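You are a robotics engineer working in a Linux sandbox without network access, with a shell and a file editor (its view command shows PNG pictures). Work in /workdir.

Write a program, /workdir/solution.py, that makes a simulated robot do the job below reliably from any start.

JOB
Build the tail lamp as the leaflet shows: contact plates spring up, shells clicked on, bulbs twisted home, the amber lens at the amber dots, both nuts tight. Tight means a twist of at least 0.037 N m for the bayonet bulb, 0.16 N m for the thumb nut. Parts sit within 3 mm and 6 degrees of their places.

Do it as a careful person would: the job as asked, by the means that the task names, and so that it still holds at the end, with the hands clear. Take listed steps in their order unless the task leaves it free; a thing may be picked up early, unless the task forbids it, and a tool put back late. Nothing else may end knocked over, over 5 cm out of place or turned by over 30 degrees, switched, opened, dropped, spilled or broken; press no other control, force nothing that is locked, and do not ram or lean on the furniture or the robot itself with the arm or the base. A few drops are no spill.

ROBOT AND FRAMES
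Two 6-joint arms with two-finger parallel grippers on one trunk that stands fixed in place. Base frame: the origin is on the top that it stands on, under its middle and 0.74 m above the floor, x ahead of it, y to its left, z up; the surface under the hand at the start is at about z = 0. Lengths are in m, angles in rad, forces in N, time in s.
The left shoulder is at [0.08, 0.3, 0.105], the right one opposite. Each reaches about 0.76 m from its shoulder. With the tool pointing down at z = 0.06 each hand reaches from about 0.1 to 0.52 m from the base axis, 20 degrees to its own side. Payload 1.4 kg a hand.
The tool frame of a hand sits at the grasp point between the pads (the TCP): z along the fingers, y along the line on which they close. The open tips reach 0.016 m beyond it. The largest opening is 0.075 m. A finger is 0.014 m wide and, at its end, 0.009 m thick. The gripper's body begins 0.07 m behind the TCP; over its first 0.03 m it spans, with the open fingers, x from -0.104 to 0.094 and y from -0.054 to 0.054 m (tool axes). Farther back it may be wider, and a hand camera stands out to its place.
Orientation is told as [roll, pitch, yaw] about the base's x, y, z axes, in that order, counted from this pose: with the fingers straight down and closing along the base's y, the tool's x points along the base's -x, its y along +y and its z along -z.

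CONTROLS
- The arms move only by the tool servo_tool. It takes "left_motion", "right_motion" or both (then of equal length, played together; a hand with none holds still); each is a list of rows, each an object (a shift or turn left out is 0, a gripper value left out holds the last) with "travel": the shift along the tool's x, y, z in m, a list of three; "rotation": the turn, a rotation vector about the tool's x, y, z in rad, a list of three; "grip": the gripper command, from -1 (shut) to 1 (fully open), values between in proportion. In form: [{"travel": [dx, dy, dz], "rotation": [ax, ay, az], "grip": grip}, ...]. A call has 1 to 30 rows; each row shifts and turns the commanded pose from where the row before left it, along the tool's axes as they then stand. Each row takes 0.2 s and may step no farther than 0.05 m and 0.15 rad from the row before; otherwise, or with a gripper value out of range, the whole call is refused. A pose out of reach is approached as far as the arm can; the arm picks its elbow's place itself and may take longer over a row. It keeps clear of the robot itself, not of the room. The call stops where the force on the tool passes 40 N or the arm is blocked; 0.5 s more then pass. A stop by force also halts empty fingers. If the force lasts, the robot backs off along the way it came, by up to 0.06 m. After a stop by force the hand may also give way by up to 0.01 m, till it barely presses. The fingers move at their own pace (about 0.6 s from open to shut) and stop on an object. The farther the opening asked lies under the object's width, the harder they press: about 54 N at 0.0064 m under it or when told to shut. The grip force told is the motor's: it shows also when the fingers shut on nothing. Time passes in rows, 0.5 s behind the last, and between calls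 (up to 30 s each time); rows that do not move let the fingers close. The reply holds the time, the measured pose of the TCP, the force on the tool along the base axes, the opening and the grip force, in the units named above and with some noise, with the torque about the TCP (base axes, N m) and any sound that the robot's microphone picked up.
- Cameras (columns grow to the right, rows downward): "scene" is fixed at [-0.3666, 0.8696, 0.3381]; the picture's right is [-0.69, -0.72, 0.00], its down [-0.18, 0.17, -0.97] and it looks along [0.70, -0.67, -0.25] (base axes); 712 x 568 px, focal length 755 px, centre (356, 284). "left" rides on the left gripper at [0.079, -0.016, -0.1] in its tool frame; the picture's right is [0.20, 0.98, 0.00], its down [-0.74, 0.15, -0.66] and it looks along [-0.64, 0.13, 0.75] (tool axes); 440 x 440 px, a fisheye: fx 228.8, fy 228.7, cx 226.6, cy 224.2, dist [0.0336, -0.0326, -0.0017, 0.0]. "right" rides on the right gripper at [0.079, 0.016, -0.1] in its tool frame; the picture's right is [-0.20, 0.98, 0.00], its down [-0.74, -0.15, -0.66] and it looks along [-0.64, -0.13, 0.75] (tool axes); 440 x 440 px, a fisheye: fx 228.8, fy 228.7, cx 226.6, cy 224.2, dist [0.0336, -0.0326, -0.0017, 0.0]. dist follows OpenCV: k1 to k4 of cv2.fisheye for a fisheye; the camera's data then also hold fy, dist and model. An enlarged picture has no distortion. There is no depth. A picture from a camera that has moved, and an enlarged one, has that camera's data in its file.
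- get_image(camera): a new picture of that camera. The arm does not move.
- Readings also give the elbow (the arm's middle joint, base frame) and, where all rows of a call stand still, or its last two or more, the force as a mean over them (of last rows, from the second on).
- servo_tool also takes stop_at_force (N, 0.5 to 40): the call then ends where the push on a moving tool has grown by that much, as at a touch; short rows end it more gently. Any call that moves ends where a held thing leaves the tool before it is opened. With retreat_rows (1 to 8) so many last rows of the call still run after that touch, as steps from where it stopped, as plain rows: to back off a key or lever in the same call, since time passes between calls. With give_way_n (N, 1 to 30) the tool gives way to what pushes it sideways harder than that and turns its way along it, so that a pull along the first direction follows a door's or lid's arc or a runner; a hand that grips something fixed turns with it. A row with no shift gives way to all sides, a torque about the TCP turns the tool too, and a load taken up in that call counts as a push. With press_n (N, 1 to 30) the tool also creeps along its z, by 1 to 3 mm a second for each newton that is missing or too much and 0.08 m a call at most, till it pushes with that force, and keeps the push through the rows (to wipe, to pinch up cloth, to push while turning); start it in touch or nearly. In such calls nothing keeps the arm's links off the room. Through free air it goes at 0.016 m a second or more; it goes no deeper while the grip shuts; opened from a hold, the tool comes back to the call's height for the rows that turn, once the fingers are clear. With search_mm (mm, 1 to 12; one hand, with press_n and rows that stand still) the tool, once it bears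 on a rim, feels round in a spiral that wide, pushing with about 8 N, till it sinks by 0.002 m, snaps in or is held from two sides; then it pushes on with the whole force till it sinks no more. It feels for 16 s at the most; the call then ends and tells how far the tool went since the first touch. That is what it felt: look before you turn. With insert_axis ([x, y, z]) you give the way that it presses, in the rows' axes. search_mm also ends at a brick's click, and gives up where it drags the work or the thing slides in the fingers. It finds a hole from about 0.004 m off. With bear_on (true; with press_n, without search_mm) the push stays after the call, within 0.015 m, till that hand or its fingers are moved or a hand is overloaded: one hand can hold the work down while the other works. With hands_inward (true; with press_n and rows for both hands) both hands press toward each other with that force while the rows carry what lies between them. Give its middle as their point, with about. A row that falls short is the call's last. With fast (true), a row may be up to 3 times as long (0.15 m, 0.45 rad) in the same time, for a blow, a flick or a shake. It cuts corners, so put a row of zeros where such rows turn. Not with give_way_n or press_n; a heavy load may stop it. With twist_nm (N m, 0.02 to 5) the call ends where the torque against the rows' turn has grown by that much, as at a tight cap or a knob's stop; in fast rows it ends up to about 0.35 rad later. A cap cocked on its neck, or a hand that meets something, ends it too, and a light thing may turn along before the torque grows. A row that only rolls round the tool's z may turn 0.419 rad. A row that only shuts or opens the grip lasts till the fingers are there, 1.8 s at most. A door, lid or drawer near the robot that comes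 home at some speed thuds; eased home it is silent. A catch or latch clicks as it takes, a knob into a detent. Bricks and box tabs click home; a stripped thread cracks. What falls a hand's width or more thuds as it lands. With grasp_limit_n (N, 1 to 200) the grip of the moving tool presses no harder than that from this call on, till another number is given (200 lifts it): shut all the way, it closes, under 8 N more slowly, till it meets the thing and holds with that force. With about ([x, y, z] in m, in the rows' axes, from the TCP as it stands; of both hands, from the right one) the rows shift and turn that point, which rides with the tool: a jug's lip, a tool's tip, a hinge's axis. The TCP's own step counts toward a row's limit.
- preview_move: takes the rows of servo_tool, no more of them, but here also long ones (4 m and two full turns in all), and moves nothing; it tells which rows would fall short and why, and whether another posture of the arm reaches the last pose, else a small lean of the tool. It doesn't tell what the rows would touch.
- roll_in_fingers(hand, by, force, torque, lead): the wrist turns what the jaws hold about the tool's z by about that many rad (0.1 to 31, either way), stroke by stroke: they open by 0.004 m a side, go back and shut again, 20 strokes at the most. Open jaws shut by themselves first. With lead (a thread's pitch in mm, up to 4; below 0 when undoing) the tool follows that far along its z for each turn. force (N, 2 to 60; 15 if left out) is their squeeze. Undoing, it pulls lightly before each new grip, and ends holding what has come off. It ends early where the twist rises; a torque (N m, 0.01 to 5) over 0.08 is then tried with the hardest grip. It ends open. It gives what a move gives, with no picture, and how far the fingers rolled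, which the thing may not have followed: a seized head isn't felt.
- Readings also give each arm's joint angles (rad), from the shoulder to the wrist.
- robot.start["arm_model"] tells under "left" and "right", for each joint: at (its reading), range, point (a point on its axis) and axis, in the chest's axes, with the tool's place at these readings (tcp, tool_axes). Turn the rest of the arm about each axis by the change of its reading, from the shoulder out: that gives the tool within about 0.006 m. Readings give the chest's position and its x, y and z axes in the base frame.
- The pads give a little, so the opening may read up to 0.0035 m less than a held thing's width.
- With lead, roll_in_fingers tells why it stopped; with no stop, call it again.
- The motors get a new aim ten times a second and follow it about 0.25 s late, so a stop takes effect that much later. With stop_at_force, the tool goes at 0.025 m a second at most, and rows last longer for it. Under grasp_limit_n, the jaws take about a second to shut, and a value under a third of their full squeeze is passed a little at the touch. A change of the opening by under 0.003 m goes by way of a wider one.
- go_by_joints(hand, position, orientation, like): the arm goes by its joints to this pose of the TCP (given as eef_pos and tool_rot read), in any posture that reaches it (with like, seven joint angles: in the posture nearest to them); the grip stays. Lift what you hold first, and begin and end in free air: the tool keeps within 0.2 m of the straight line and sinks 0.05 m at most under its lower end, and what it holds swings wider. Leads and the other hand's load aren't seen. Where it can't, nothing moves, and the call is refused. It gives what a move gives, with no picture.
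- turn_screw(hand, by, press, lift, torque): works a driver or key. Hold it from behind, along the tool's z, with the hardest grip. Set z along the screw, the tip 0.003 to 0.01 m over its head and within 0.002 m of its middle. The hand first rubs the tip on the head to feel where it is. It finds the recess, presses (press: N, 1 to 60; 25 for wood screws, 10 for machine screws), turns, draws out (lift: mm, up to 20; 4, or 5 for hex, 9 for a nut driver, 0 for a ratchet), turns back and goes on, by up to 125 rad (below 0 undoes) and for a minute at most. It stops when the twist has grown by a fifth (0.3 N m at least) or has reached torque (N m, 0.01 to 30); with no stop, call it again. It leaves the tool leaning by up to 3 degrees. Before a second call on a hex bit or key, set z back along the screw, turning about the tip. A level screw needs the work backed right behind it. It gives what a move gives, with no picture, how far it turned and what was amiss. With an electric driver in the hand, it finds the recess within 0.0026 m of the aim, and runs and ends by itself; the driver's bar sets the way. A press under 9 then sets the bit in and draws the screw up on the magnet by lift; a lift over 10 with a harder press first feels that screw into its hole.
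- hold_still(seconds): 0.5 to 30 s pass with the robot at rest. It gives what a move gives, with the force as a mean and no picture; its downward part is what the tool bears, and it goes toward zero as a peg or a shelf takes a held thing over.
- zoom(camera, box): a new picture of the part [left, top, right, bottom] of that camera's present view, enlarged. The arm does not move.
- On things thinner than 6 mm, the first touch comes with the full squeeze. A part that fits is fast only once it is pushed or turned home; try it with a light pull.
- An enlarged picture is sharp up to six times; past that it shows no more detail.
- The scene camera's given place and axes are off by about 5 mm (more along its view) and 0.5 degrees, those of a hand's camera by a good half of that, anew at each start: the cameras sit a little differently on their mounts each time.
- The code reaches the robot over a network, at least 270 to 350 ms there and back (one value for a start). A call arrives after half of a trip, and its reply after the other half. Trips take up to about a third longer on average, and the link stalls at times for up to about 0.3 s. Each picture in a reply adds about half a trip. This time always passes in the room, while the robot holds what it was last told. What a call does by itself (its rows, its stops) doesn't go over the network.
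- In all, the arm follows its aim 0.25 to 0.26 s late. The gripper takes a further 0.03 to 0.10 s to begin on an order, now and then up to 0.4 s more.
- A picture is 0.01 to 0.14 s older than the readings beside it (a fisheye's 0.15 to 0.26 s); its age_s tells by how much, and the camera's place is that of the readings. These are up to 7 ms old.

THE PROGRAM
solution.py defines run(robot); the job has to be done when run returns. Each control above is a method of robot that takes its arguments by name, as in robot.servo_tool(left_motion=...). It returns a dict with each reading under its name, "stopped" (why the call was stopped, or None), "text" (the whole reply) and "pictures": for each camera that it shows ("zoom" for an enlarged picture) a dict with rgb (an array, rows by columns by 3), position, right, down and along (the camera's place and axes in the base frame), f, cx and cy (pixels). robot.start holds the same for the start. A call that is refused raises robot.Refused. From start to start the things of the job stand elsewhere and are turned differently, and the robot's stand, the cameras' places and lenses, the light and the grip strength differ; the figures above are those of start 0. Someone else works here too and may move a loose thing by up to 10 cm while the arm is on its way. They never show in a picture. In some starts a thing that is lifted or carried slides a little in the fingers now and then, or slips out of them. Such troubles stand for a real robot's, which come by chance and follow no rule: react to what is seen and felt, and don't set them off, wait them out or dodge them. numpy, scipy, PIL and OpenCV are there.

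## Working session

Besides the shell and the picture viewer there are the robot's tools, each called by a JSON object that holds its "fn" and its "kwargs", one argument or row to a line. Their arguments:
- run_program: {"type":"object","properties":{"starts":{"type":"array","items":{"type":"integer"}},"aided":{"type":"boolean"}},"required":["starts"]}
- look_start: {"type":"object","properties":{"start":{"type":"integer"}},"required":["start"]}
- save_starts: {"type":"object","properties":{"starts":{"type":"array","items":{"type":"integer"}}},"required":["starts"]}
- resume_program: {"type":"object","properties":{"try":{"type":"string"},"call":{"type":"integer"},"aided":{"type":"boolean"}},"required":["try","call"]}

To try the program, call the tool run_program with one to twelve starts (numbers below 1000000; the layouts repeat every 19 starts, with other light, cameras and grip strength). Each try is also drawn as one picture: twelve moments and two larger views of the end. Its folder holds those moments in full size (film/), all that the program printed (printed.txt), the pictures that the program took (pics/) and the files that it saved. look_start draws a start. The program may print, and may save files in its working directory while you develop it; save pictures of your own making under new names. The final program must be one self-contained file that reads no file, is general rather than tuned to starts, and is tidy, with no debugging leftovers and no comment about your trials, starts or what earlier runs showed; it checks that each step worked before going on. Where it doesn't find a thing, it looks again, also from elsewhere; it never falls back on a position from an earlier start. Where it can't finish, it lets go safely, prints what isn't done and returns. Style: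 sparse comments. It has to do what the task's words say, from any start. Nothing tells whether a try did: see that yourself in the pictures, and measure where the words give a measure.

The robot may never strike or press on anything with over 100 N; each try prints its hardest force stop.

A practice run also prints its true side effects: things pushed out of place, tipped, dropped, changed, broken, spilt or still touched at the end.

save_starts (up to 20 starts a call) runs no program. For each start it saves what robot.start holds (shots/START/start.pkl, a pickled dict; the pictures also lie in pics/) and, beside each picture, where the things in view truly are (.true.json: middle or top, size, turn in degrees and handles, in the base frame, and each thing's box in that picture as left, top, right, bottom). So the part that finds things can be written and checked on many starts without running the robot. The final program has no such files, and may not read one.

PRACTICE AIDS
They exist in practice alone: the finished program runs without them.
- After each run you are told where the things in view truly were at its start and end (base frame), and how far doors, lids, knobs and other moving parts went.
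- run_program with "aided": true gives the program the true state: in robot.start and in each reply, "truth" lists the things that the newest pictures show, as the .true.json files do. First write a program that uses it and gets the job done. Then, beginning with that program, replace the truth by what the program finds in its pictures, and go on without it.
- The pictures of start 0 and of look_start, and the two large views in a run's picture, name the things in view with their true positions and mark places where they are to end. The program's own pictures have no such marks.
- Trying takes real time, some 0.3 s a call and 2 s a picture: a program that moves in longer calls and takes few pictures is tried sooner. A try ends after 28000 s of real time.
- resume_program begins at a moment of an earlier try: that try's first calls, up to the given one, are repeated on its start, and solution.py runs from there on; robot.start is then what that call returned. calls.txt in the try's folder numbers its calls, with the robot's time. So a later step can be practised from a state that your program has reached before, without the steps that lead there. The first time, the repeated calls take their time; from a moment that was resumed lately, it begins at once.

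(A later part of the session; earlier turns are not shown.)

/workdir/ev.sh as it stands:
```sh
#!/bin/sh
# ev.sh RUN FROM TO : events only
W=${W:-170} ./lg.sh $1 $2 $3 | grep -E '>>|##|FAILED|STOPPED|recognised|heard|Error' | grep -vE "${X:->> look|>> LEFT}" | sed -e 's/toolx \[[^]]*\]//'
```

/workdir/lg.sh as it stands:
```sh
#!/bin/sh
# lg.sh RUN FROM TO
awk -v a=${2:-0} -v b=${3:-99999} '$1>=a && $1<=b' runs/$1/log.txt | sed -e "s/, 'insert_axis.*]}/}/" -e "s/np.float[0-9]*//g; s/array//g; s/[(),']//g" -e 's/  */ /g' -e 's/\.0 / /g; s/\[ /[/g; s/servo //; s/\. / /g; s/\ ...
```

```bash
cd /workdir && dmesg 2>/dev/null | tail -5; grep -l "head pan" runs/0[23]*/log.txt | tr '\n' ' '; echo; for s in 47 43 40 50 51 52 55 56 39; do echo == $s; ./ev.sh 033_start$s 0 9999 | grep -E "FAILED|STUCK|MOVED|pop|thud|sits False|tight False|recover" | cut -c1-150 | head -20; done
```

```text
runs/029_start47/log.txt runs/031_start47/log.txt runs/033_start47/log.txt 
== 47
76 FAILED in take the fingers missed the contact plate
76 ## recover
103 >> STUCK contact_plate -66 l est [3.8 -7.7 22.1] tilt 8 true 3 -6 21 -59 8
143 >> STUCK contact_plate 0 l est [-9.2 0.8 23.5] tilt 7 true -12 -2 21 -75 9
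154 >> STUCK contact_plate 0 l est [-9.8 4.2 23.5] tilt 7 true -12 2 21 -75 9
165 >> STUCK contact_plate 0 l est [0.6 -1.9 25.2] tilt 7 true 2 -1 23 -72 9
165 FAILED in run the contact plate does not go into its place
165 ## recover
170 FAILED in put_down the left hand did not get where it was sent
192 >> MOVED plate board [0.154 0.101 0.009] [0.148 0.095 0.009] -80 -79.0
345 >> MOVED plate board [0.148 0.095 0.009] [0.149 0.099 0.009] -79 -79.0
== 43
227 >> STUCK socket_shell 0 l est [-2.6 0.6 22.6] tilt 3 true -2 1 23 80 1
474 FAILED in advance the red lens cannot be reached
477 FAILED in advance the red lens cannot be reached
== 40
466 >> STUCK bezel 0 r est [0.5 0.7 53.6] tilt 1 true 0 0 49 91 2 0 66 16 0 0 0 16 0 0 -67 16 0
486 >> STUCK bezel 0 r est [0.1 0.4 51.4] tilt 1 true 0 0 50 91 1 0 66 16 0 0 0 16 0 1 -66 16 0
501 >> STUCK bezel 0 r est [1.5 0.9 51 ] tilt 1 true 1 0 49 90 2 0 66 16 0 1 0 16 0 1 -66 16 0
== 50
== 51
== 52
122 >> MOVED plate board [0.198 0.094 0.009] [0.202 0.095 0.009] -57 -66.0
174 FAILED in take the socket shell is not where it was
174 ## recover
== 55
521 >> STUCK bezel 0 r est [1.6 0.3 53.2] tilt 1 true 1 1 51 -91 1 1 66 16 0 0 0 16 0 0 -66 16 0
== 56
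76 >> STUCK contact_plate -66 r est [-2.4 -0.7 32.4] tilt 6 true -1 0 26 -166 2
88 >> STUCK contact_plate -66 r est [2 0.6 26.7] tilt 6 true 1 0 21 -163 6
214 sync r [343.1 -209.5 38.2] [heard: pop]
== 39
404 FAILED in take the red lens is not where it was
404 ## recover
```

```bash
cd /workdir && cat src/h_plan.py src/i_cell.py src/l_handle.py src/m_fit.py src/n_job.py
```

```text
# ---------------------------------------------------------------- planning

class Room:
    """Distances to all that stands on the table, below zero inside it, from a map of heights.
    Tall things are mapped least exactly, so distances to them count a third."""
    CELL, LEVEL, CORNER, SHAPE = 3 * MM, 5 * MM, np.array([-0.15, -0.96]), (640, 320)

    def __init__(self, heights):
        layers, blocked, above = [], None, np.float32(1)
        for level in np.arange(0, 0.15, self.LEVEL):
            free = np.uint8(heights <= level + MM)
            if blocked is None or (free != blocked).any():
                outside, inside = (cv2.distanceTransform(mask, cv2.DIST_L2, 5) for mask in (free, 1 - free))
                blocked, distance = free, (outside - np.maximum(inside - 1, 0)) * self.CELL
            above = np.minimum(distance, np.maximum(above, 0) + self.LEVEL)
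            layers.append(above)
        tall = cv2.distanceTransform(np.uint8(heights < 0.133), cv2.DIST_L2, 5) * self.CELL
        self.field = np.minimum(np.array(layers) - self.CELL / 2, tall / 3)
        self.near = cv2.dilate(heights, np.ones((29, 29)))

    @classmethod
    def cells(cls, points):
        return (points[..., :2] - cls.CORNER) / cls.CELL

    @classmethod
    def index(cls, points):
        i = np.clip(np.nan_to_num(np.round(cls.cells(points))), 0, np.array(cls.SHAPE[::-1]) - 1).astype(int)
        return i[..., 1], i[..., 0]

    @classmethod
    def under(cls, corners):
        mask = np.zeros(cls.SHAPE, np.uint8)
        return cv2.fillConvexPoly(mask, cv2.convexHull(np.int32(np.round(cls.cells(corners) * 8))), 1, shift=3) > 0

    @classmethod
    def add(cls, heights, corners):
        np.maximum(heights, corners[:, 2].max(), out=heights, where=cls.under(corners))

    def gaps(self, points):
        level = np.clip(np.nan_to_num(points[..., 2]) / self.LEVEL, 0, len(self.field) - 1).astype(int)
        return self.field[(level, *self.index(points))]

    def wrist_gaps(self, link, q):
        """How far the wrist's motors are above what stands near them."""
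        _, _, points, axes = link.chain(q)
        motors = np.stack([points[..., 3, :], points[..., 4, :], points[..., 4, :] + 0.06 * axes[..., 4, :]], -2)
        return (motors[..., 2] - 0.045 - self.near[self.index(motors)]).min(-1)


def strain(arm, room, tools, opening, lift, berth=2 * MM):
    """The costs of tool poses that are reached from lift above: infinite where out of reach or in something's way."""
    cost = np.full(tools.p.shape[:-1], np.inf)
    corners = hull(opening)
    tips = corners[:, 2] > 0
    floor = tools.R[..., 2, :] @ corners.T + tools.p[..., 2:] - 5 * MM * ~tips
    left = (floor.min(-1) > 0) & (tools.z[..., 2] < -0.4) & (norm(flat(tools.p) - arm.link.base * [1, -1, 1]) > 0.2)
    low, high = (arm.joints(tools.R[left], tools.p[left] + EZ * up) for up in (0, lift))
    margin = np.minimum(arm.link.margin(low), arm.link.margin(high))
    reached = margin > 2 * DEG
    left[left], q, margin = reached, low[reached], margin[reached]
    own = np.minimum(arm.link.elbow_room(q, opening), arm.link.elbow_room(high[reached], opening))
    points = corners @ tools.R[left].transpose(0, 2, 1) + tools.p[left][:, None]
    gap = np.minimum(room.gaps(points) - berth * ~tips, np.where(tips, own[:, None], floor[left] + 3 * MM)).min(1)
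    cost[left] = (3 * np.exp(-margin / (4 * DEG)) + 4 * np.exp(-gap / (4 * MM)) + 0.05 * q[:, 5] ** 2
                  + np.where((gap > 1 * MM) & (room.wrist_gaps(arm.link, q) > 0), 0, np.inf))
    return cost


def opened(grasp, slack=10 * MM):
    return min(grasp.width + slack, OPENING)


def best_pick(arm, room, thing, grasp):
    """The cheapest way to take a thing with one of a grasp's spins: cost, tool pose in its frame, and opening."""
    spins = turns(grasp.spins if thing.upright else min(grasp.spins, 2)) @ grasp.pose
    tools = thing.pose @ spins
    doubts = sum(3 * np.exp(((tools.R * R).sum((1, 2)) - 3) / 0.15) for hand, R in thing.tried if hand == arm.hand)
    options = []
    for slack, extra in ((22 * MM, 0), (11 * MM, 0.7)):
        costs = strain(arm, room, tools, opened(grasp, slack), 0.02) + extra + doubts
        options.append((costs.min(), spins[np.argmin(costs)], opened(grasp, slack)))
    return min(options, key=lambda option: option[0])


def longest_stroke(arm, room, seat, kind):
    """For turning a part clockwise on its seat: the cost, the part's pose to begin at and the angle."""
    goals, grasp = seat @ turns(48)[::-1], kind.grasps[0]
    tools = goals @ grasp.pose
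    costs = strain(arm, room, tools, grasp.width, 0.016, -3 * MM)
    costs[angle(tools.R[..., 0], flat(seat.p - arm.belief.lamp().p)) < kind.twist.aside] = np.inf
    count, start = max((np.argmin(np.roll(costs < 5, -start)), start) for start in range(48))
    stroke = min(count - 1, 26) * 2 * np.pi / 48
    return (costs[start] / 3 + (2 / stroke) ** 2 if stroke > 0.5 else np.inf), goals[start], stroke


def best_end(arm, room, kind, seat, grasp):
    """The cheapest way to hold a part on its seat: the cost, the part's pose and how far it can be turned from there."""
    if kind.twist and grasp is kind.grasps[0]:
        return longest_stroke(arm, room, seat, kind)
    if kind.twist or not any(grasp is other for other in kind.grasps):
        return np.inf, seat, 0.0
    goals = seat @ turns(2 if kind is FRAME else 24)
    costs = strain(arm, room, goals @ grasp.pose, opened(grasp), kind.fitting.halts[0] - kind.fitting.rest - 4 * MM)
    return costs.min(), goals[np.argmin(costs)], 0.0


def ways_to_lie(thing):
    """Poses to let a thing go in, each with the number of the pose it comes to rest in and a cost."""
    def way(R, end, cost=0.0, fall=0):
        return resting(thing.model, R).shifted(EZ * fall * MM), end, cost
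    ways = [way(np.eye(3), 0)]
    if not thing.upright:
        heading = unit(flat(thing.pose.R[:, 1 if abs(thing.pose.R[2, 1]) < 0.7 else 0]))
        ways.append(way(np.array([heading, np.cross(EZ, heading), EZ]) @ thing.pose.R, 1))
        if thing.kind is CONTACT:
            ways += [way(rot(axis * k * a * DEG), 0, (a / 45) ** 4 + fall / 4, fall) for axis in (EX, EY) for k in (-1, 1)
                     for a, fall in ((20, 0), (45, 0), (54, 0), (62, 0), (54, 8), (60, 14))]
        elif thing.pose.z[2] < -0.7:
            ways += [way(rot(EY * thing.kind.lying * DEG), 2, fall / 4, fall) for fall in (0, 10)]
    poses, ends, costs = zip(*ways)
    return stack(poses), np.array(ends), np.array(costs)


# hold: the tool's pose in the part's frame; goal: the part's pose when it is let go, on its seat if final.
Move = namedtuple("Move", "cost arm grasp hold opening goal stroke final")


def plan_in_place(arms, room, thing, seat):
    """The move that takes hold of a part that is partly in, as it has to be held on its seat."""
    moves = []
    for arm, grasp in itertools.product(arms, thing.kind.grasps):
        cost, goal, stroke = best_end(arm, room, thing.kind, seat, grasp)
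        moves.append(Move(cost + grasp.cost, arm, grasp, grasp.pose, opened(grasp), goal, stroke, True))
    move = min(moves, key=lambda move: move.cost)
    thing.pose = Pose(turn_onto(EZ, thing.pose.z) @ move.goal.R, thing.pose.p)
    return move


def plan(arms, room, thing, seat, spots):
    """The first move of the cheapest way to the seat; on the way the part may be put down at some of the spots."""
    kind = thing.kind
    if thing.partly_in(seat):
        return plan_in_place(arms, room, thing, seat)
    options = [(arm, grasp) for arm in arms for grasp in kind.grasps + ([] if thing.upright else kind.side_grasps)]
    picks = [best_pick(arm, room, thing, grasp) for arm, grasp in options]
    ends = [best_end(arm, room, kind, seat, grasp) for arm, grasp in options]
    own = np.array([grasp.cost for _, grasp in options])
    to_take, to_end = np.array([pick[0] for pick in picks]) + own, np.array([end[0] for end in ends])

    def move(i, cost, goal, stroke, final):
        (arm, grasp), (_, hold, opening) = options[i], picks[i]
        return Move(to_take[i] + cost, arm, grasp, hold, opening, goal @ grasp.pose @ hold.inv, stroke, final)
    best = np.argmin(to_take + to_end)
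    direct = move(best, *ends[best], True)
    if direct.cost < 5 or len(spots) == 0:
        return direct

    ways, lands, extra = ways_to_lie(thing)
    places = stack([Pose(p=spot) for spot in spots])[:, None] @ turns(18) @ ways[:, None, None]
    handling = np.array([strain(arm, room, places @ grasp.pose, opened(grasp), 0.02) for arm, grasp in options])
    detour = 4 + 3 * (norm(spots - thing.middle) + norm(spots - seat.p) - norm(thing.middle - seat.p))
    to_go = to_end
    for _ in range(3):
        onward = (handling + (own + to_go)[:, None, None, None]).min(0)
        if kind.lying:
            level = np.abs(ways.z[:, 2]) > 0.9
            onward[level] = onward[level].min(-1, keepdims=True)
        total = (handling + onward[lands] + extra[:, None, None] + detour[:, None]).reshape(len(options), -1)
        to_go = np.minimum(to_end, total.min(1))
    best = np.argmin(to_take + total.min(1))
    goal = places[np.unravel_index(np.argmin(total[best]), places.p.shape[:-1])]
    return min(direct, move(best, total[best].min(), goal, 0.0, False), key=lambda option: option.cost)
# ---------------------------------------------------------------- the robot and its table

GROUND = np.dstack([Room.CORNER + np.dstack(np.meshgrid(*map(np.arange, Room.SHAPE[::-1]))) * Room.CELL, np.zeros(Room.SHAPE)])


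class Cell:
    def __init__(self, robot):
        start = robot.start
        links = {hand: Linkage(start["arm_model"][hand], np.array(start["chest position"])) for hand in HANDS}
        mounts = {hand: read_pose(start, hand).inv @ View(start["pictures"][hand]).told for hand in HANDS}
        self.robot, self.belief, self.things, self.sounds = robot, Calibration(links, mounts), [], []
        self.arms = [Arm(self, hand, start) for hand in HANDS]
        self.fixtures, self.bare = np.zeros(Room.SHAPE, np.float32), np.zeros(Room.SHAPE, bool)
        self.robot_parts = [spokes(16) * 0.065 + EZ * 0.04, spokes(16) * 0.04 + EZ]
        for link in links.values():
            self.robot_parts += [link.base + spokes(16) * 0.045 + EZ * 0.13, link.base + block((-42, -106, 0), (42, 106, 28))]

    def call(self, name, **arguments):
        try:
            reply = getattr(self.robot, name)(**arguments)
        except self.robot.Refused as refusal:
            raise Failed(f"a call was refused: {refusal}") from refusal
        self.sounds += re.findall(r"\b(snap|pop|crack)\b", " ".join(re.findall(r"heard: (.*)", reply["text"])))
        for arm in self.arms:
            arm.update(reply)
        return reply

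    def span(self):
        """The range of y that the arms keep to: their own places and the work round the jig."""
        return min(self.belief.lamp().p[1] - 0.62, -0.45), max(self.belief.lamp().p[1] + 0.65, 0.45)

    def is_spurious(self, thing):
        """Whether a thing was seldom seen and the job has no part of its colour left over for it."""
        alike = [other for other in self.things if other.kind.shade == thing.kind.shade and other.votes > thing.votes]
        return thing.votes < 0.5 and len(alike) >= sum(len(kind.places) for kind in KINDS if kind.shade == thing.kind.shade)

    def room(self, without=None):
        heights, lamp = self.fixtures.copy(), self.belief.lamp()
        if without is not None:
            heights[Room.under(without.middle + spokes(12) * min(without.model.radius + 6 * MM, 0.04)) & (heights < 0.02)] = 0
        low, high = self.span()
        heights[(GROUND[..., 1] < low) | (GROUND[..., 1] > high + 0.1)] = 1
        solids = [lamp(block((-52, -165, 0), (52, 165, 8))), lamp(block((-29, -140, 0), (29, 140, 15.5)))]
        solids += [lamp(block((-3, y - 3, 0), (3, y + 3, 37))) for y in STUDS]
        for thing in self.things:
            if thing is not without and not self.is_spurious(thing):
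                solids += [thing.pose(solid) for solid in thing.model.solids()]
        for corners in solids + self.robot_parts:
            Room.add(heights, corners)
        return Room(heights)

    def seat(self, kind, y):
        return self.belief.lamp() @ Pose(p=[0, y * MM, kind.fitting.rest])

    def spots(self, room, thing):
        """Free places on the table where a part can be put down, spread out from it to the lamp and beyond."""
        if thing.kind is FRAME:
            return np.zeros((0, 3))
        free = np.minimum(cv2.distanceTransform(np.uint8(self.bare), cv2.DIST_L2, 5) * Room.CELL, room.field[0])
        reach = np.min([norm(GROUND - arm.link.base) for arm in self.arms], 0)
        worth = np.minimum(free - thing.model.radius, 0.045) * (reach > 0.19) * (reach < 0.5) * (GROUND[..., 0] > 0.12)
        worth -= 0.03 * np.minimum(norm(GROUND - thing.middle), norm(GROUND - self.belief.lamp().p)) * (worth > 0)
        spots = []
        while worth.max() > 0.012 and len(spots) < (40 if thing.upright else 14):
            spots.append(GROUND.reshape(-1, 3)[worth.argmax()])
            worth[norm(GROUND - spots[-1]) < (0.04 if thing.upright else 0.08)] = 0
        return np.array(spots).reshape(-1, 3)

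    def viewpoint(self, target, distance, used=()):
        """An arm and a pose with a clear view of a point, from another side than the camera places used."""
        room, choices = self.room(), []
        for arm in self.arms:
            out = unit(flat(target - arm.link.base))
            tools, costs = [], []
            for turn, lean, ahead in itertools.product(range(-105, 106, 35), range(-20, 61, 10), (0.0, 0.4)):
                R = rot(EZ * np.arctan2(out[1], out[0])) @ rot(-EY * lean * DEG) @ rot(EZ * turn * DEG) @ TOOL_DOWN
                tool = Pose(R, target - R @ unit([0.2 - ahead, 0, 1]) * distance)
                sight = target - tool(self.belief.mounts[arm.hand].p)
                repeat = sum(4 * np.exp(-(angle(sight, target - place) / 0.5) ** 2) for place in used)
                tools.append(tool)
                costs.append(((angle(sight, -EZ) - 0.55) / 0.3) ** 2 + (turn / 90) ** 2 + ahead + repeat
                             + 100 * max(0.08 - tool.p[2], 0) + 3 * norm(flat(target - arm.link.base)) + 0.3 * arm.parked)
            costs = costs + strain(arm, room, stack(tools), OPENING, 0)
            choices.append((costs.min(), arm, tools[np.argmin(costs)]))
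        cost, arm, tool = min(choices, key=lambda choice: choice[0])
        if np.isinf(cost):
            raise Failed("a place cannot be looked at")
        return arm, tool

    def park(self, arm):
        """Folds an arm up, swung as far from the other one as there is room."""
        side, (low, high) = np.sign(arm.link.base[1]), self.span()
        room = min(arm.link.base[1] - low if side < 0 else high - arm.link.base[1], 0.4)
        swing = np.arcsin(np.clip((room - 0.1) / 0.3, 0, 0.95))
        arm.travel(self.belief.tool(arm.hand, np.r_[side * swing, np.radians([-10, 99, 90, 0, 0])]), OPENING)
< truncated lines 268-363 >
...grasp
            with contextlib.suppress(Failed):
                return put_down(arm, origin if back else free_place(cell, arm) or origin)
    if arm.held:
        thing.pose = Pose(p=flat(arm.tool(arm.grasp.p))) if thing.kind is not FRAME else arm.tool @ arm.grasp
        if holds(arm, move.grasp.width) and thing.kind is not CONTACT:
            arm.press(3, 0.06)
    let_go(arm, thing)




# ---------------------------------------------------------------- fitting a part into the lamp

class Fitter:
    """Sets the part in a hand into its place at y along the lamp."""
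    SEARCHES = (3, 4, 5)

    def __init__(self, move, y):
        self.move, self.arm, self.cell, self.y = move, move.arm, move.arm.cell, y
        self.thing, self.kind, self.fitting = self.arm.held, self.arm.held.kind, self.arm.held.kind.fitting
        self.spin = Pose(self.cell.belief.lamp().R.T @ move.goal.R)

    def place(self, height, state=None):
        return self.cell.belief.lamp(state) @ Pose(p=[0, self.y * MM, height])

    def tool(self, height, turn=0.0):
        """The tool's pose with the part's foot at a height over its place, turned clockwise."""
        return self.place(height) @ self.spin @ Pose(rot(-EZ * turn)) @ self.arm.grasp.inv

    @property
    def held(self):
        return self.arm.tool @ self.arm.grasp

    @property
    def height(self):
        return self.held.p[2]

    def heard(self, sound):
        return self.cell.sounds[-1:] == [sound]

    def close_view(self, view):
        return self.arm.zoom(self.held(np.vstack(self.thing.model.solids())), 9 * MM)

    def look(self):
        """Measures the lamp and the held part."""
        view = self.arm.look()
        self.arm.sight_lamp(view)
        if not sight_held(self.arm, self.close_view(view), known=True):
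            raise Failed(f"the {self.kind.name} is not to be seen in the hand")

    def approach(self, aside=0.0):
        arm, halts = self.arm, self.fitting.halts
        arm.travel(above(arm, self.tool(halts[0] - 0.01).shifted(-EX * aside), halts[0]))
        self.look()
        if halts[0] > self.fitting.rim + 0.025:
            arm.line(above(arm, self.tool(halts[0] - 4 * MM), 0))
        for height in halts[1:]:
            arm.line(self.tool(height), step=3 * MM)
            self.look()

    def line_up(self, aside=0.0):
        """To just over the rim, straight up first if the part is below it."""
        arm, over = self.arm, self.tool(self.fitting.rim + 7 * MM)
        risen = Pose(over.R, flat(arm.tool.p) + EZ * over.p[2])
        arm.line(*[risen] * int(arm.tool.p[2] < over.p[2] - 4 * MM), over, step=4 * MM)
        self.look()
        arm.settle(self.tool(self.fitting.rim + 2.5 * MM) @ Pose(p=EY * aside))
        self.cell.sounds.clear()
        self.thing.turned = 0.0

    def press(self):
        self.arm.press(self.fitting.push, self.fitting.rim - self.fitting.bears + 4 * MM)

    def enter(self, radius):
        """Presses the part down and feels round if it is stuck; tells whether it is in."""
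        self.press()
        if self.height > self.fitting.inside:
            self.arm.seek(8, radius)
            sight_held(self.arm)
            return self.height < self.fitting.inside + 0.5 * MM
        return True

    def fasten(self):
        return True

    def sits_well(self):
        """Looks at a part that has been let go; only one that is plainly seen amiss is not believed to be in."""
        self.arm.sight_lamp()
        if not sight_thing(self.arm, self.thing, 5 * MM, askew=True):
            return True
        error = self.thing.pose.p - self.place(self.fitting.rest).p
        return norm(error[:2]) < 3.5 * MM and error[2] < 4.5 * MM and angle(self.thing.pose.z, EZ) < 4 * DEG

    def give_up(self):
        raise Failed(f"the {self.kind.name} does not go into its place")

    def run(self, partly_in):
        if not partly_in:
            self.approach()
        for radius in self.SEARCHES:
            if not partly_in:
                self.line_up()
            if self.enter(radius):
                break
            partly_in = False
        else:
            self.give_up()
        fast = False
        with contextlib.suppress(Failed):
            fast = self.fasten()
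        self.thing.pose = Pose(self.held.R, self.place(self.height).p)
        let_go(self.arm, self.thing)
        if fast and self.sits_well():
            self.thing.seat, self.thing.pose = self.y, self.place(self.fitting.rest) @ self.spin
        else:
            self.thing.setbacks += 1


class ShellFitter(Fitter):
    """A shell is on once it has clicked."""
    SEARCHES = (4, 6, 6, 6)

    def enter(self, radius):
        self.press()
        if not self.heard("snap"):
            self.arm.seek(self.fitting.push, radius)
        if not self.heard("snap") and self.height < self.fitting.inside:
            self.arm.press(22)
        return self.heard("snap")

    def sits_well(self):
        return self.heard("snap")


class BezelFitter(Fitter):
    """The bezel fits closely round the lenses and tips in the fingers where it catches, so it is pressed lightly
    and swayed. Once it is well down it is not lifted again, for it would take the lenses along."""
    SEARCHES = (4, 5, 6, 4, 7)

    def close_view(self, view):
        return view

    def approach(self, aside=0.09):
        super().approach(aside)

    def ends(self):
        return np.sort(self.held(np.outer(STUDS, EY) * MM)[:, 2])

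    def enter(self, radius):
        arm, stalls = self.arm, 0
        for _ in range(10):
            before = self.ends()[1]
            arm.press(self.fitting.push, 6 * MM, radius * MM * (stalls > 0))
            with contextlib.suppress(Failed):
                self.look()
            low, high = self.ends()
            stalls = stalls + 1 if before - high < 5 * MM else 0
            if high < self.fitting.inside or stalls and self.fasten():
                break
            if (high - low > 0.018 or stalls > 2) and not self.thing.partly_in(self.place(0)):
                return False
            arm.line(arm.tool.shifted(flat(self.place(0).p - self.held.p)), free=False)
        return True

    def fasten(self):
        return self.ends()[1] < STUD.height - 4 * MM

    def give_up(self):
        """A lens that sits askew keeps the bezel off, so the lenses are set anew."""
        for thing in self.cell.things:
            if thing.model is LENS:
                thing.seat = None
        super().give_up()


class TwistFitter(Fitter):
    """Turns a part home once it is in. Its mark is what it goes on, at a height, with the kind of part round that."""
    MARK = None

    def close_view(self, view):
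        arm, (mark, height, kind) = self.arm, self.MARK
        view = arm.zoom(np.vstack([self.held(np.vstack(self.thing.model.solids())),
                                   self.place(height)(np.vstack(mark.solids()))]), 5 * MM)
        under = min((thing for thing in self.cell.things if thing.kind is kind and thing.seat is not None),
                    key=lambda thing: abs(thing.seat - self.y), default=None)
        arm.calibrate(arm.unblocked(view, under), mark, lambda state: self.place(height, state), 20)
        return view

    def turn(self, level, start, end, sink=0.0, **options):
        """Turns the hand about the part, sinking on the way; tells at which angle a twist stopped it, if one did."""
        angles = np.linspace(start, end, int(abs(end - start) / 0.135) + 2)
        tools = [self.tool(height, turn) for height, turn in zip(np.linspace(level, level - sink, len(angles)), angles)]
        if self.arm.trace(tools[1:], **options):
            return angles[np.argmax([np.trace(tool.R @ self.arm.tool.R.T) for tool in tools])]
        return None

    def foot(self, turned):
        """The height to which the part has sunk when it has been turned so far."""
        return max(self.fitting.bears - self.kind.twist.pitch * turned / (2 * np.pi), self.fitting.rest)

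    def fasten(self):
        """Turns stroke by stroke till a fresh grip meets the twist at once, then on till the fingers slip."""
        arm, thing, twist, width = self.arm, self.thing, self.kind.twist, self.move.grasp.width
        reach = min(self.move.stroke, twist.least + 50 * DEG)
        extra = np.clip(self.height - self.foot(thing.turned), -2 * MM, 1.5 * MM)
        arm.grasp = arm.tool.inv @ self.place(self.foot(thing.turned) + extra) @ self.spin
        for stroke in range(int(twist.most / reach) + 4):
            level, push = self.foot(thing.turned), {} if stroke else arm.pushing(self.fitting.push)
            stop = self.turn(level + extra, 0, reach, level - self.foot(thing.turned + reach) + 0.5 * MM,
                             free=False, twist_nm=twist.torque, **push)
            if stop is not None and stop < 30 * DEG and thing.turned > twist.least:
                self.turn(self.height, stop, stop + 15 * DEG, free=False)
                return True
            end = reach if stop is None else stop
            thing.turned += end
            if stroke == 0:
                extra = np.clip(self.height - self.foot(thing.turned), -2 * MM, 1.5 * MM)
            arm.grasp = self.move.hold.inv
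            self.turn(self.foot(thing.turned) + extra, end, 0, grip=width + 9 * MM)
            arm.grip(0, grasp_limit_n=self.kind.squeeze)
            if not holds(arm, width):
                break
        return False

    def sits_well(self):
        return True


class BulbFitter(TwistFitter):
    MARK = SHELL, SOCKET.fitting.rest, SOCKET

    def fasten(self):
        """Clicks the shell back on if the twist has freed it."""
        tight = super().fasten()
        for force in (10, 20):
            if self.heard("pop"):
                self.arm.relax()
                self.arm.press(force)
        return tight and not self.heard("pop")


class NutFitter(TwistFitter):
    """The nut is first set on the stud's tip beside its hole, which tells how far it is from the camera.
    Then it is set down at spots round the stud's middle till it sinks below the tip."""
    MARK = STUD, 0.0, FRAME
    SEARCHES = (1.4, 2.4)

    def line_up(self, aside=5 * MM):
        arm = self.arm
        super().line_up(aside)
        self.press()
        sight = arm.belief.camera(arm.hand, arm.q).p - self.held.p
        rise = np.clip(STUD.height - 0.5 * MM - self.height, -2 * MM, 5 * MM)
        arm.grasp = arm.tool.inv @ self.held.shifted(sight * rise / sight[2])

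    def enter(self, radius):
        for offset in np.vstack([np.zeros(3), spokes(7)[np.arange(7) * 3 % 7] * radius * MM]):
            if self.height > self.fitting.inside:
                self.arm.settle(self.tool(self.fitting.rim + 2 * MM).shifted(offset))
            self.press()
            if self.height < self.fitting.inside:
                return True
        return False


FITTERS = {SHELL: ShellFitter, BULB: BulbFitter, BEZEL: BezelFitter, NUT: NutFitter}


# ---------------------------------------------------------------- the job

def empty_places(cell, kind):
    return [y for y in kind.places if not any(thing.kind is kind and thing.seat == y for thing in cell.things)]


def choose(cell, kind):
    """The next part and its place: the farthest place and the nearest part, but others after a setback."""
    empty = empty_places(cell, kind)
    alike = sorted((thing for thing in cell.things if thing.seat is None and thing.kind.shade == kind.shade
                    and (thing.kind is kind or not thing.sure)), key=lambda thing: (thing.kind is not kind, -thing.votes))
    if not alike:
        return None, None
    loose = [thing for thing in alike[:len(empty)] if thing.kind is alike[0].kind and thing.votes >= 0.5 * alike[0].votes]
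    for thing, y in itertools.product(loose, empty):
        if norm(flat(thing.middle - cell.seat(kind, y).p)) < 0.03:
            return thing, y
    empty.sort(key=lambda y: -norm(cell.seat(kind, y).p - np.mean([thing.middle for thing in loose], 0)))
    thing = min(loose, key=lambda thing: norm(thing.middle - cell.seat(kind, empty[0]).p) - 0.1 * thing.sure
                + thing.setbacks // 2)
    return thing, empty[thing.setbacks // 2 % len(empty)]


def find_move(cell, thing, seat):
    """Plans the next move. With none, what is in the way is looked at, and later less room is asked for."""
    room = cell.room(thing)
    spots = cell.spots(room, thing)
    for _ in range(1 + min(thing.setbacks // 2, 2)):
        move = plan(cell.arms, room, thing, seat, spots)
        if np.isfinite(move.cost):
            return move
        room.field += 2.5 * MM
    thing.sure = False
    for other in cell.things[:]:
        near = min(norm(flat(other.middle - place)) for place in (thing.middle, seat.p)) < 0.08
        if near and other is not thing and not other.sure and not cell.is_spurious(other):
            examine(cell, other)
    raise Failed(f"the {thing.kind.name} cannot be reached")


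def advance(cell, thing, y):
    """Takes a part across the table toward its place, or fits it."""
    lowest, seat = thing.points[:, 2].min(), cell.seat(thing.kind, y)
    origin = thing.pose = thing.pose.shifted(-EZ * lowest * (lowest < 4 * MM))
    partly_in, move = thing.partly_in(seat), find_move(cell, thing, seat)
    try:
        take(cell, thing, move, not partly_in)
        if move.final:
            FITTERS.get(thing.model, Fitter)(move, y).run(partly_in)
        else:
            put_down(move.arm, move.goal)
    except Failed:
        recover(cell, thing, move, origin, seat)
        raise


def work_on(cell, kind):
    thing, y = choose(cell, kind)
    if thing is None:
        return survey(cell)
    try:
        return advance(cell, thing, y) if thing.sure else examine(cell, thing)
    except Failed:
        thing.setbacks += 1
        raise


def build(cell):
    """Works on the first step of the leaflet that is not done, till all are or one has used up its tries."""
    tries, trouble = Counter(), None
    while kind := next((kind for kind in KINDS if empty_places(cell, kind)), None):
        tries[kind.name] += 1
        if tries[kind.name] > 10 + 10 * len(kind.places):
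            raise trouble or Failed(f"no {kind.name} could be fitted")
        try:
            work_on(cell, kind)
        except Failed as error:
            trouble = error


def run(robot):
    cell = Cell(robot)
    try:
        for arm in cell.arms:
            arm.sight_fingers(arm.view(robot.start["pictures"][arm.hand]))
        survey(cell, first=True)
        build(cell)
    except Failed as error:
        print("Stopped:", error)
    for arm in cell.arms:
        if not arm.parked:
            with contextlib.suppress(Failed):
                cell.park(arm)
    undone = [f"{len(empty_places(cell, kind))} x {kind.name}" for kind in KINDS if empty_places(cell, kind)]
    print("Not done: " + ", ".join(undone) if undone else "The tail lamp is built.")
```

```bash
cd /workdir; cat dev/x32.py; cat dev/m71.py; ls runs/033_start53 runs/033_start53/film
```

```text
def run(robot):
    cell=Cell(robot);st=which(robot);P('start',st)
    nine=robot.start['pictures']['scene']['position'][2]<.7 and abs(robot.start['pictures']['scene']['position'][0]+.09)<.02 and abs(robot.start['pictures']['scene']['position'][1])<.01
    P(robot.start['pictures']['scene']['position'])
    def prev(arm,poses):
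        rows=[]
        for a,b in zip([arm.aim]+poses,poses):
            m=a.inv@b;rows.append({"travel":m.p.round(6).tolist(),"rotation":unrot(m.R).round(6).tolist()})
        try: r=robot.preview_move(**{arm.hand+'_motion':rows})
        except robot.Refused as e: return 'REFUSED '+str(e)
        return r['text']
    O=lambda M:Rotation.from_matrix(M).as_matrix()
    plates={9:Pose(O([[0.922, -0.384, -0.046], [0.364, 0.819, 0.443], [-0.132, -0.425, 0.895]]),[.1294,.178,.0057]),10:Pose(O([[0.416, 0.909, -0.0], [-0.909, 0.416, 0.0], [0.0, 0.0, 1.0]]),[.133,.267,.010])}
    blade=[(('blade',y,a,turn,yaw,side),Pose(p=np.array([-3,y,12.5])*MM)@Pose(rot(EZ*yaw*DEG)@rot(EY*side*DEG))@grasp((0,0,abs(a)/14),a,9,.7,1,turn).pose) for y in(0,9,-9) for a in range(-60,61,15) for turn in(90,270) for yaw,side in((0,0),(25,0),(-25,0),(0,20),(0,-20))]
    rim=[(('rim',a,turn),grasp((0,0,1.8+abs(a)/14),a,14,26,1,turn).pose) for a in range(-60,61,15) for turn in range(0,360,30)]
    out=[]
    L,Rr=cell.arms
    for arm in (L,Rr):
        if arm is Rr: L.follow(np.linspace(L.q,np.radians([60,-10,99,90,0,0]),20),OPENING)
        for opening,gs in((.011,blade),(.035,rim)):
            arm.grip(opening)
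            for lay,pose in plates.items():
                for name,g in gs:
                    tool=pose@g;q=arm.link.joints(tool.R,tool.p)
                    if not arm.link.margin(q)>2*DEG or tool(hull(opening))[:,2].min()<-.002: continue
                    safe=np.r_[q[0],np.radians([10,85,85]),q[4],q[5]] if arm is L else q-np.radians([0,15,0,0,0,0])
                    path=[arm.link.pose(x) for x in np.vstack([np.linspace(arm.q,safe,4)[1:],np.linspace(safe,q,9)[1:]])]
                    out.append((lay,arm.hand,name,q,prev(arm,path)))
    pickle.dump((out,cell.start0),open('data.pkl','wb'))
exec(open('/workdir/dev/off.py').read())
import time
D=pickle.load(open('/tmp/D.pkl','rb'))
c=ck('029_start48/ck_plate0.pkl');L=c.arms[0].link
A=[d for st in D for d in D[st] if d[0]=='left'];q=np.array([d[1] for d in A]);bad=np.array([d[2] for d in A]);g=L.elbow_room(q,.075)
print('ok but g<0',((g<0)&~bad).sum(),'bad g>0',((g>0)&bad).sum(),'bad',bad.sum())
O=lambda M:Rotation.from_matrix(M).as_matrix()
for run,name,pose in(('029_start48','ck_plate0',Pose(O([[0.416, 0.909, -0.0], [-0.909, 0.416, 0.0], [0.0, 0.0, 1.0]]),[.133,.267,.010])),('029_start47','ck_survey',Pose(O([[0.922, -0.384, -0.046], [0.364, 0.819, 0.443], [-0.132, -0.425, 0.895]]),[.1294,.178,.0057]))):
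  for d in([0,0,0],[.008,.005,0],[-.008,-.004,-.003],[-.008,.008,0]):
    c=ck(f'{run}/{name}.pkl');t=min((t for t in c.things if t.kind is CONTACT),key=lambda t:norm(t.middle-pose.p));t.pose=pose.shifted(np.array(d));t.sure=True;t.tried=[];t.setbacks=0
    c.belief.x[3:]=0
    for a in c.arms: a.is_at(a.link.pose(np.radians([20*np.sign(a.link.base[1]),-10,99,90,0,0])));a.aim=a.read;a.held=None;a.opening=.075
    t0=time.time()
    try: m=find_move(c,t,c.seat(CONTACT,66))
    except Exception as e: print(run,d,'no',repr(e)[:60]);continue
    tool=t.pose@m.hold;a=m.arm;qq=a.joints(tool.R,tool.p)
    print(run,d,a.hand,'cost %.1f'%m.cost,m.final,'open %.0f'%(m.opening*1e3),tool.z,np.degrees(qq).round(),'room %.0f'%(a.link.elbow_room(qq,m.opening)*1e3),'%.1fs'%(time.time()-t0))
    try:
        a.travel(above(a,tool,t.top+.015),m.opening);print('   travel ok',a.tool.p*1000,min(a.link.elbow_room(q,m.opening) for h,q in c.robot.trail)*1e3)
    except Failed as e: print('  ',e)
runs/033_start53:
calls.txt
ck_first.pkl
ck_plate-66.pkl
ck_plate0.pkl
ck_survey.pkl
film
film.png
fit
log.txt
pics
printed.txt
solution.py

runs/033_start53/film:
00_0s.png
01_25s.png
02_47s.png
03_86s.png
04_114s.png
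05_155s.png
06_212s.png
07_257s.png
08_336s.png
09_427s.png
10_502s.png
11_636s.png
```

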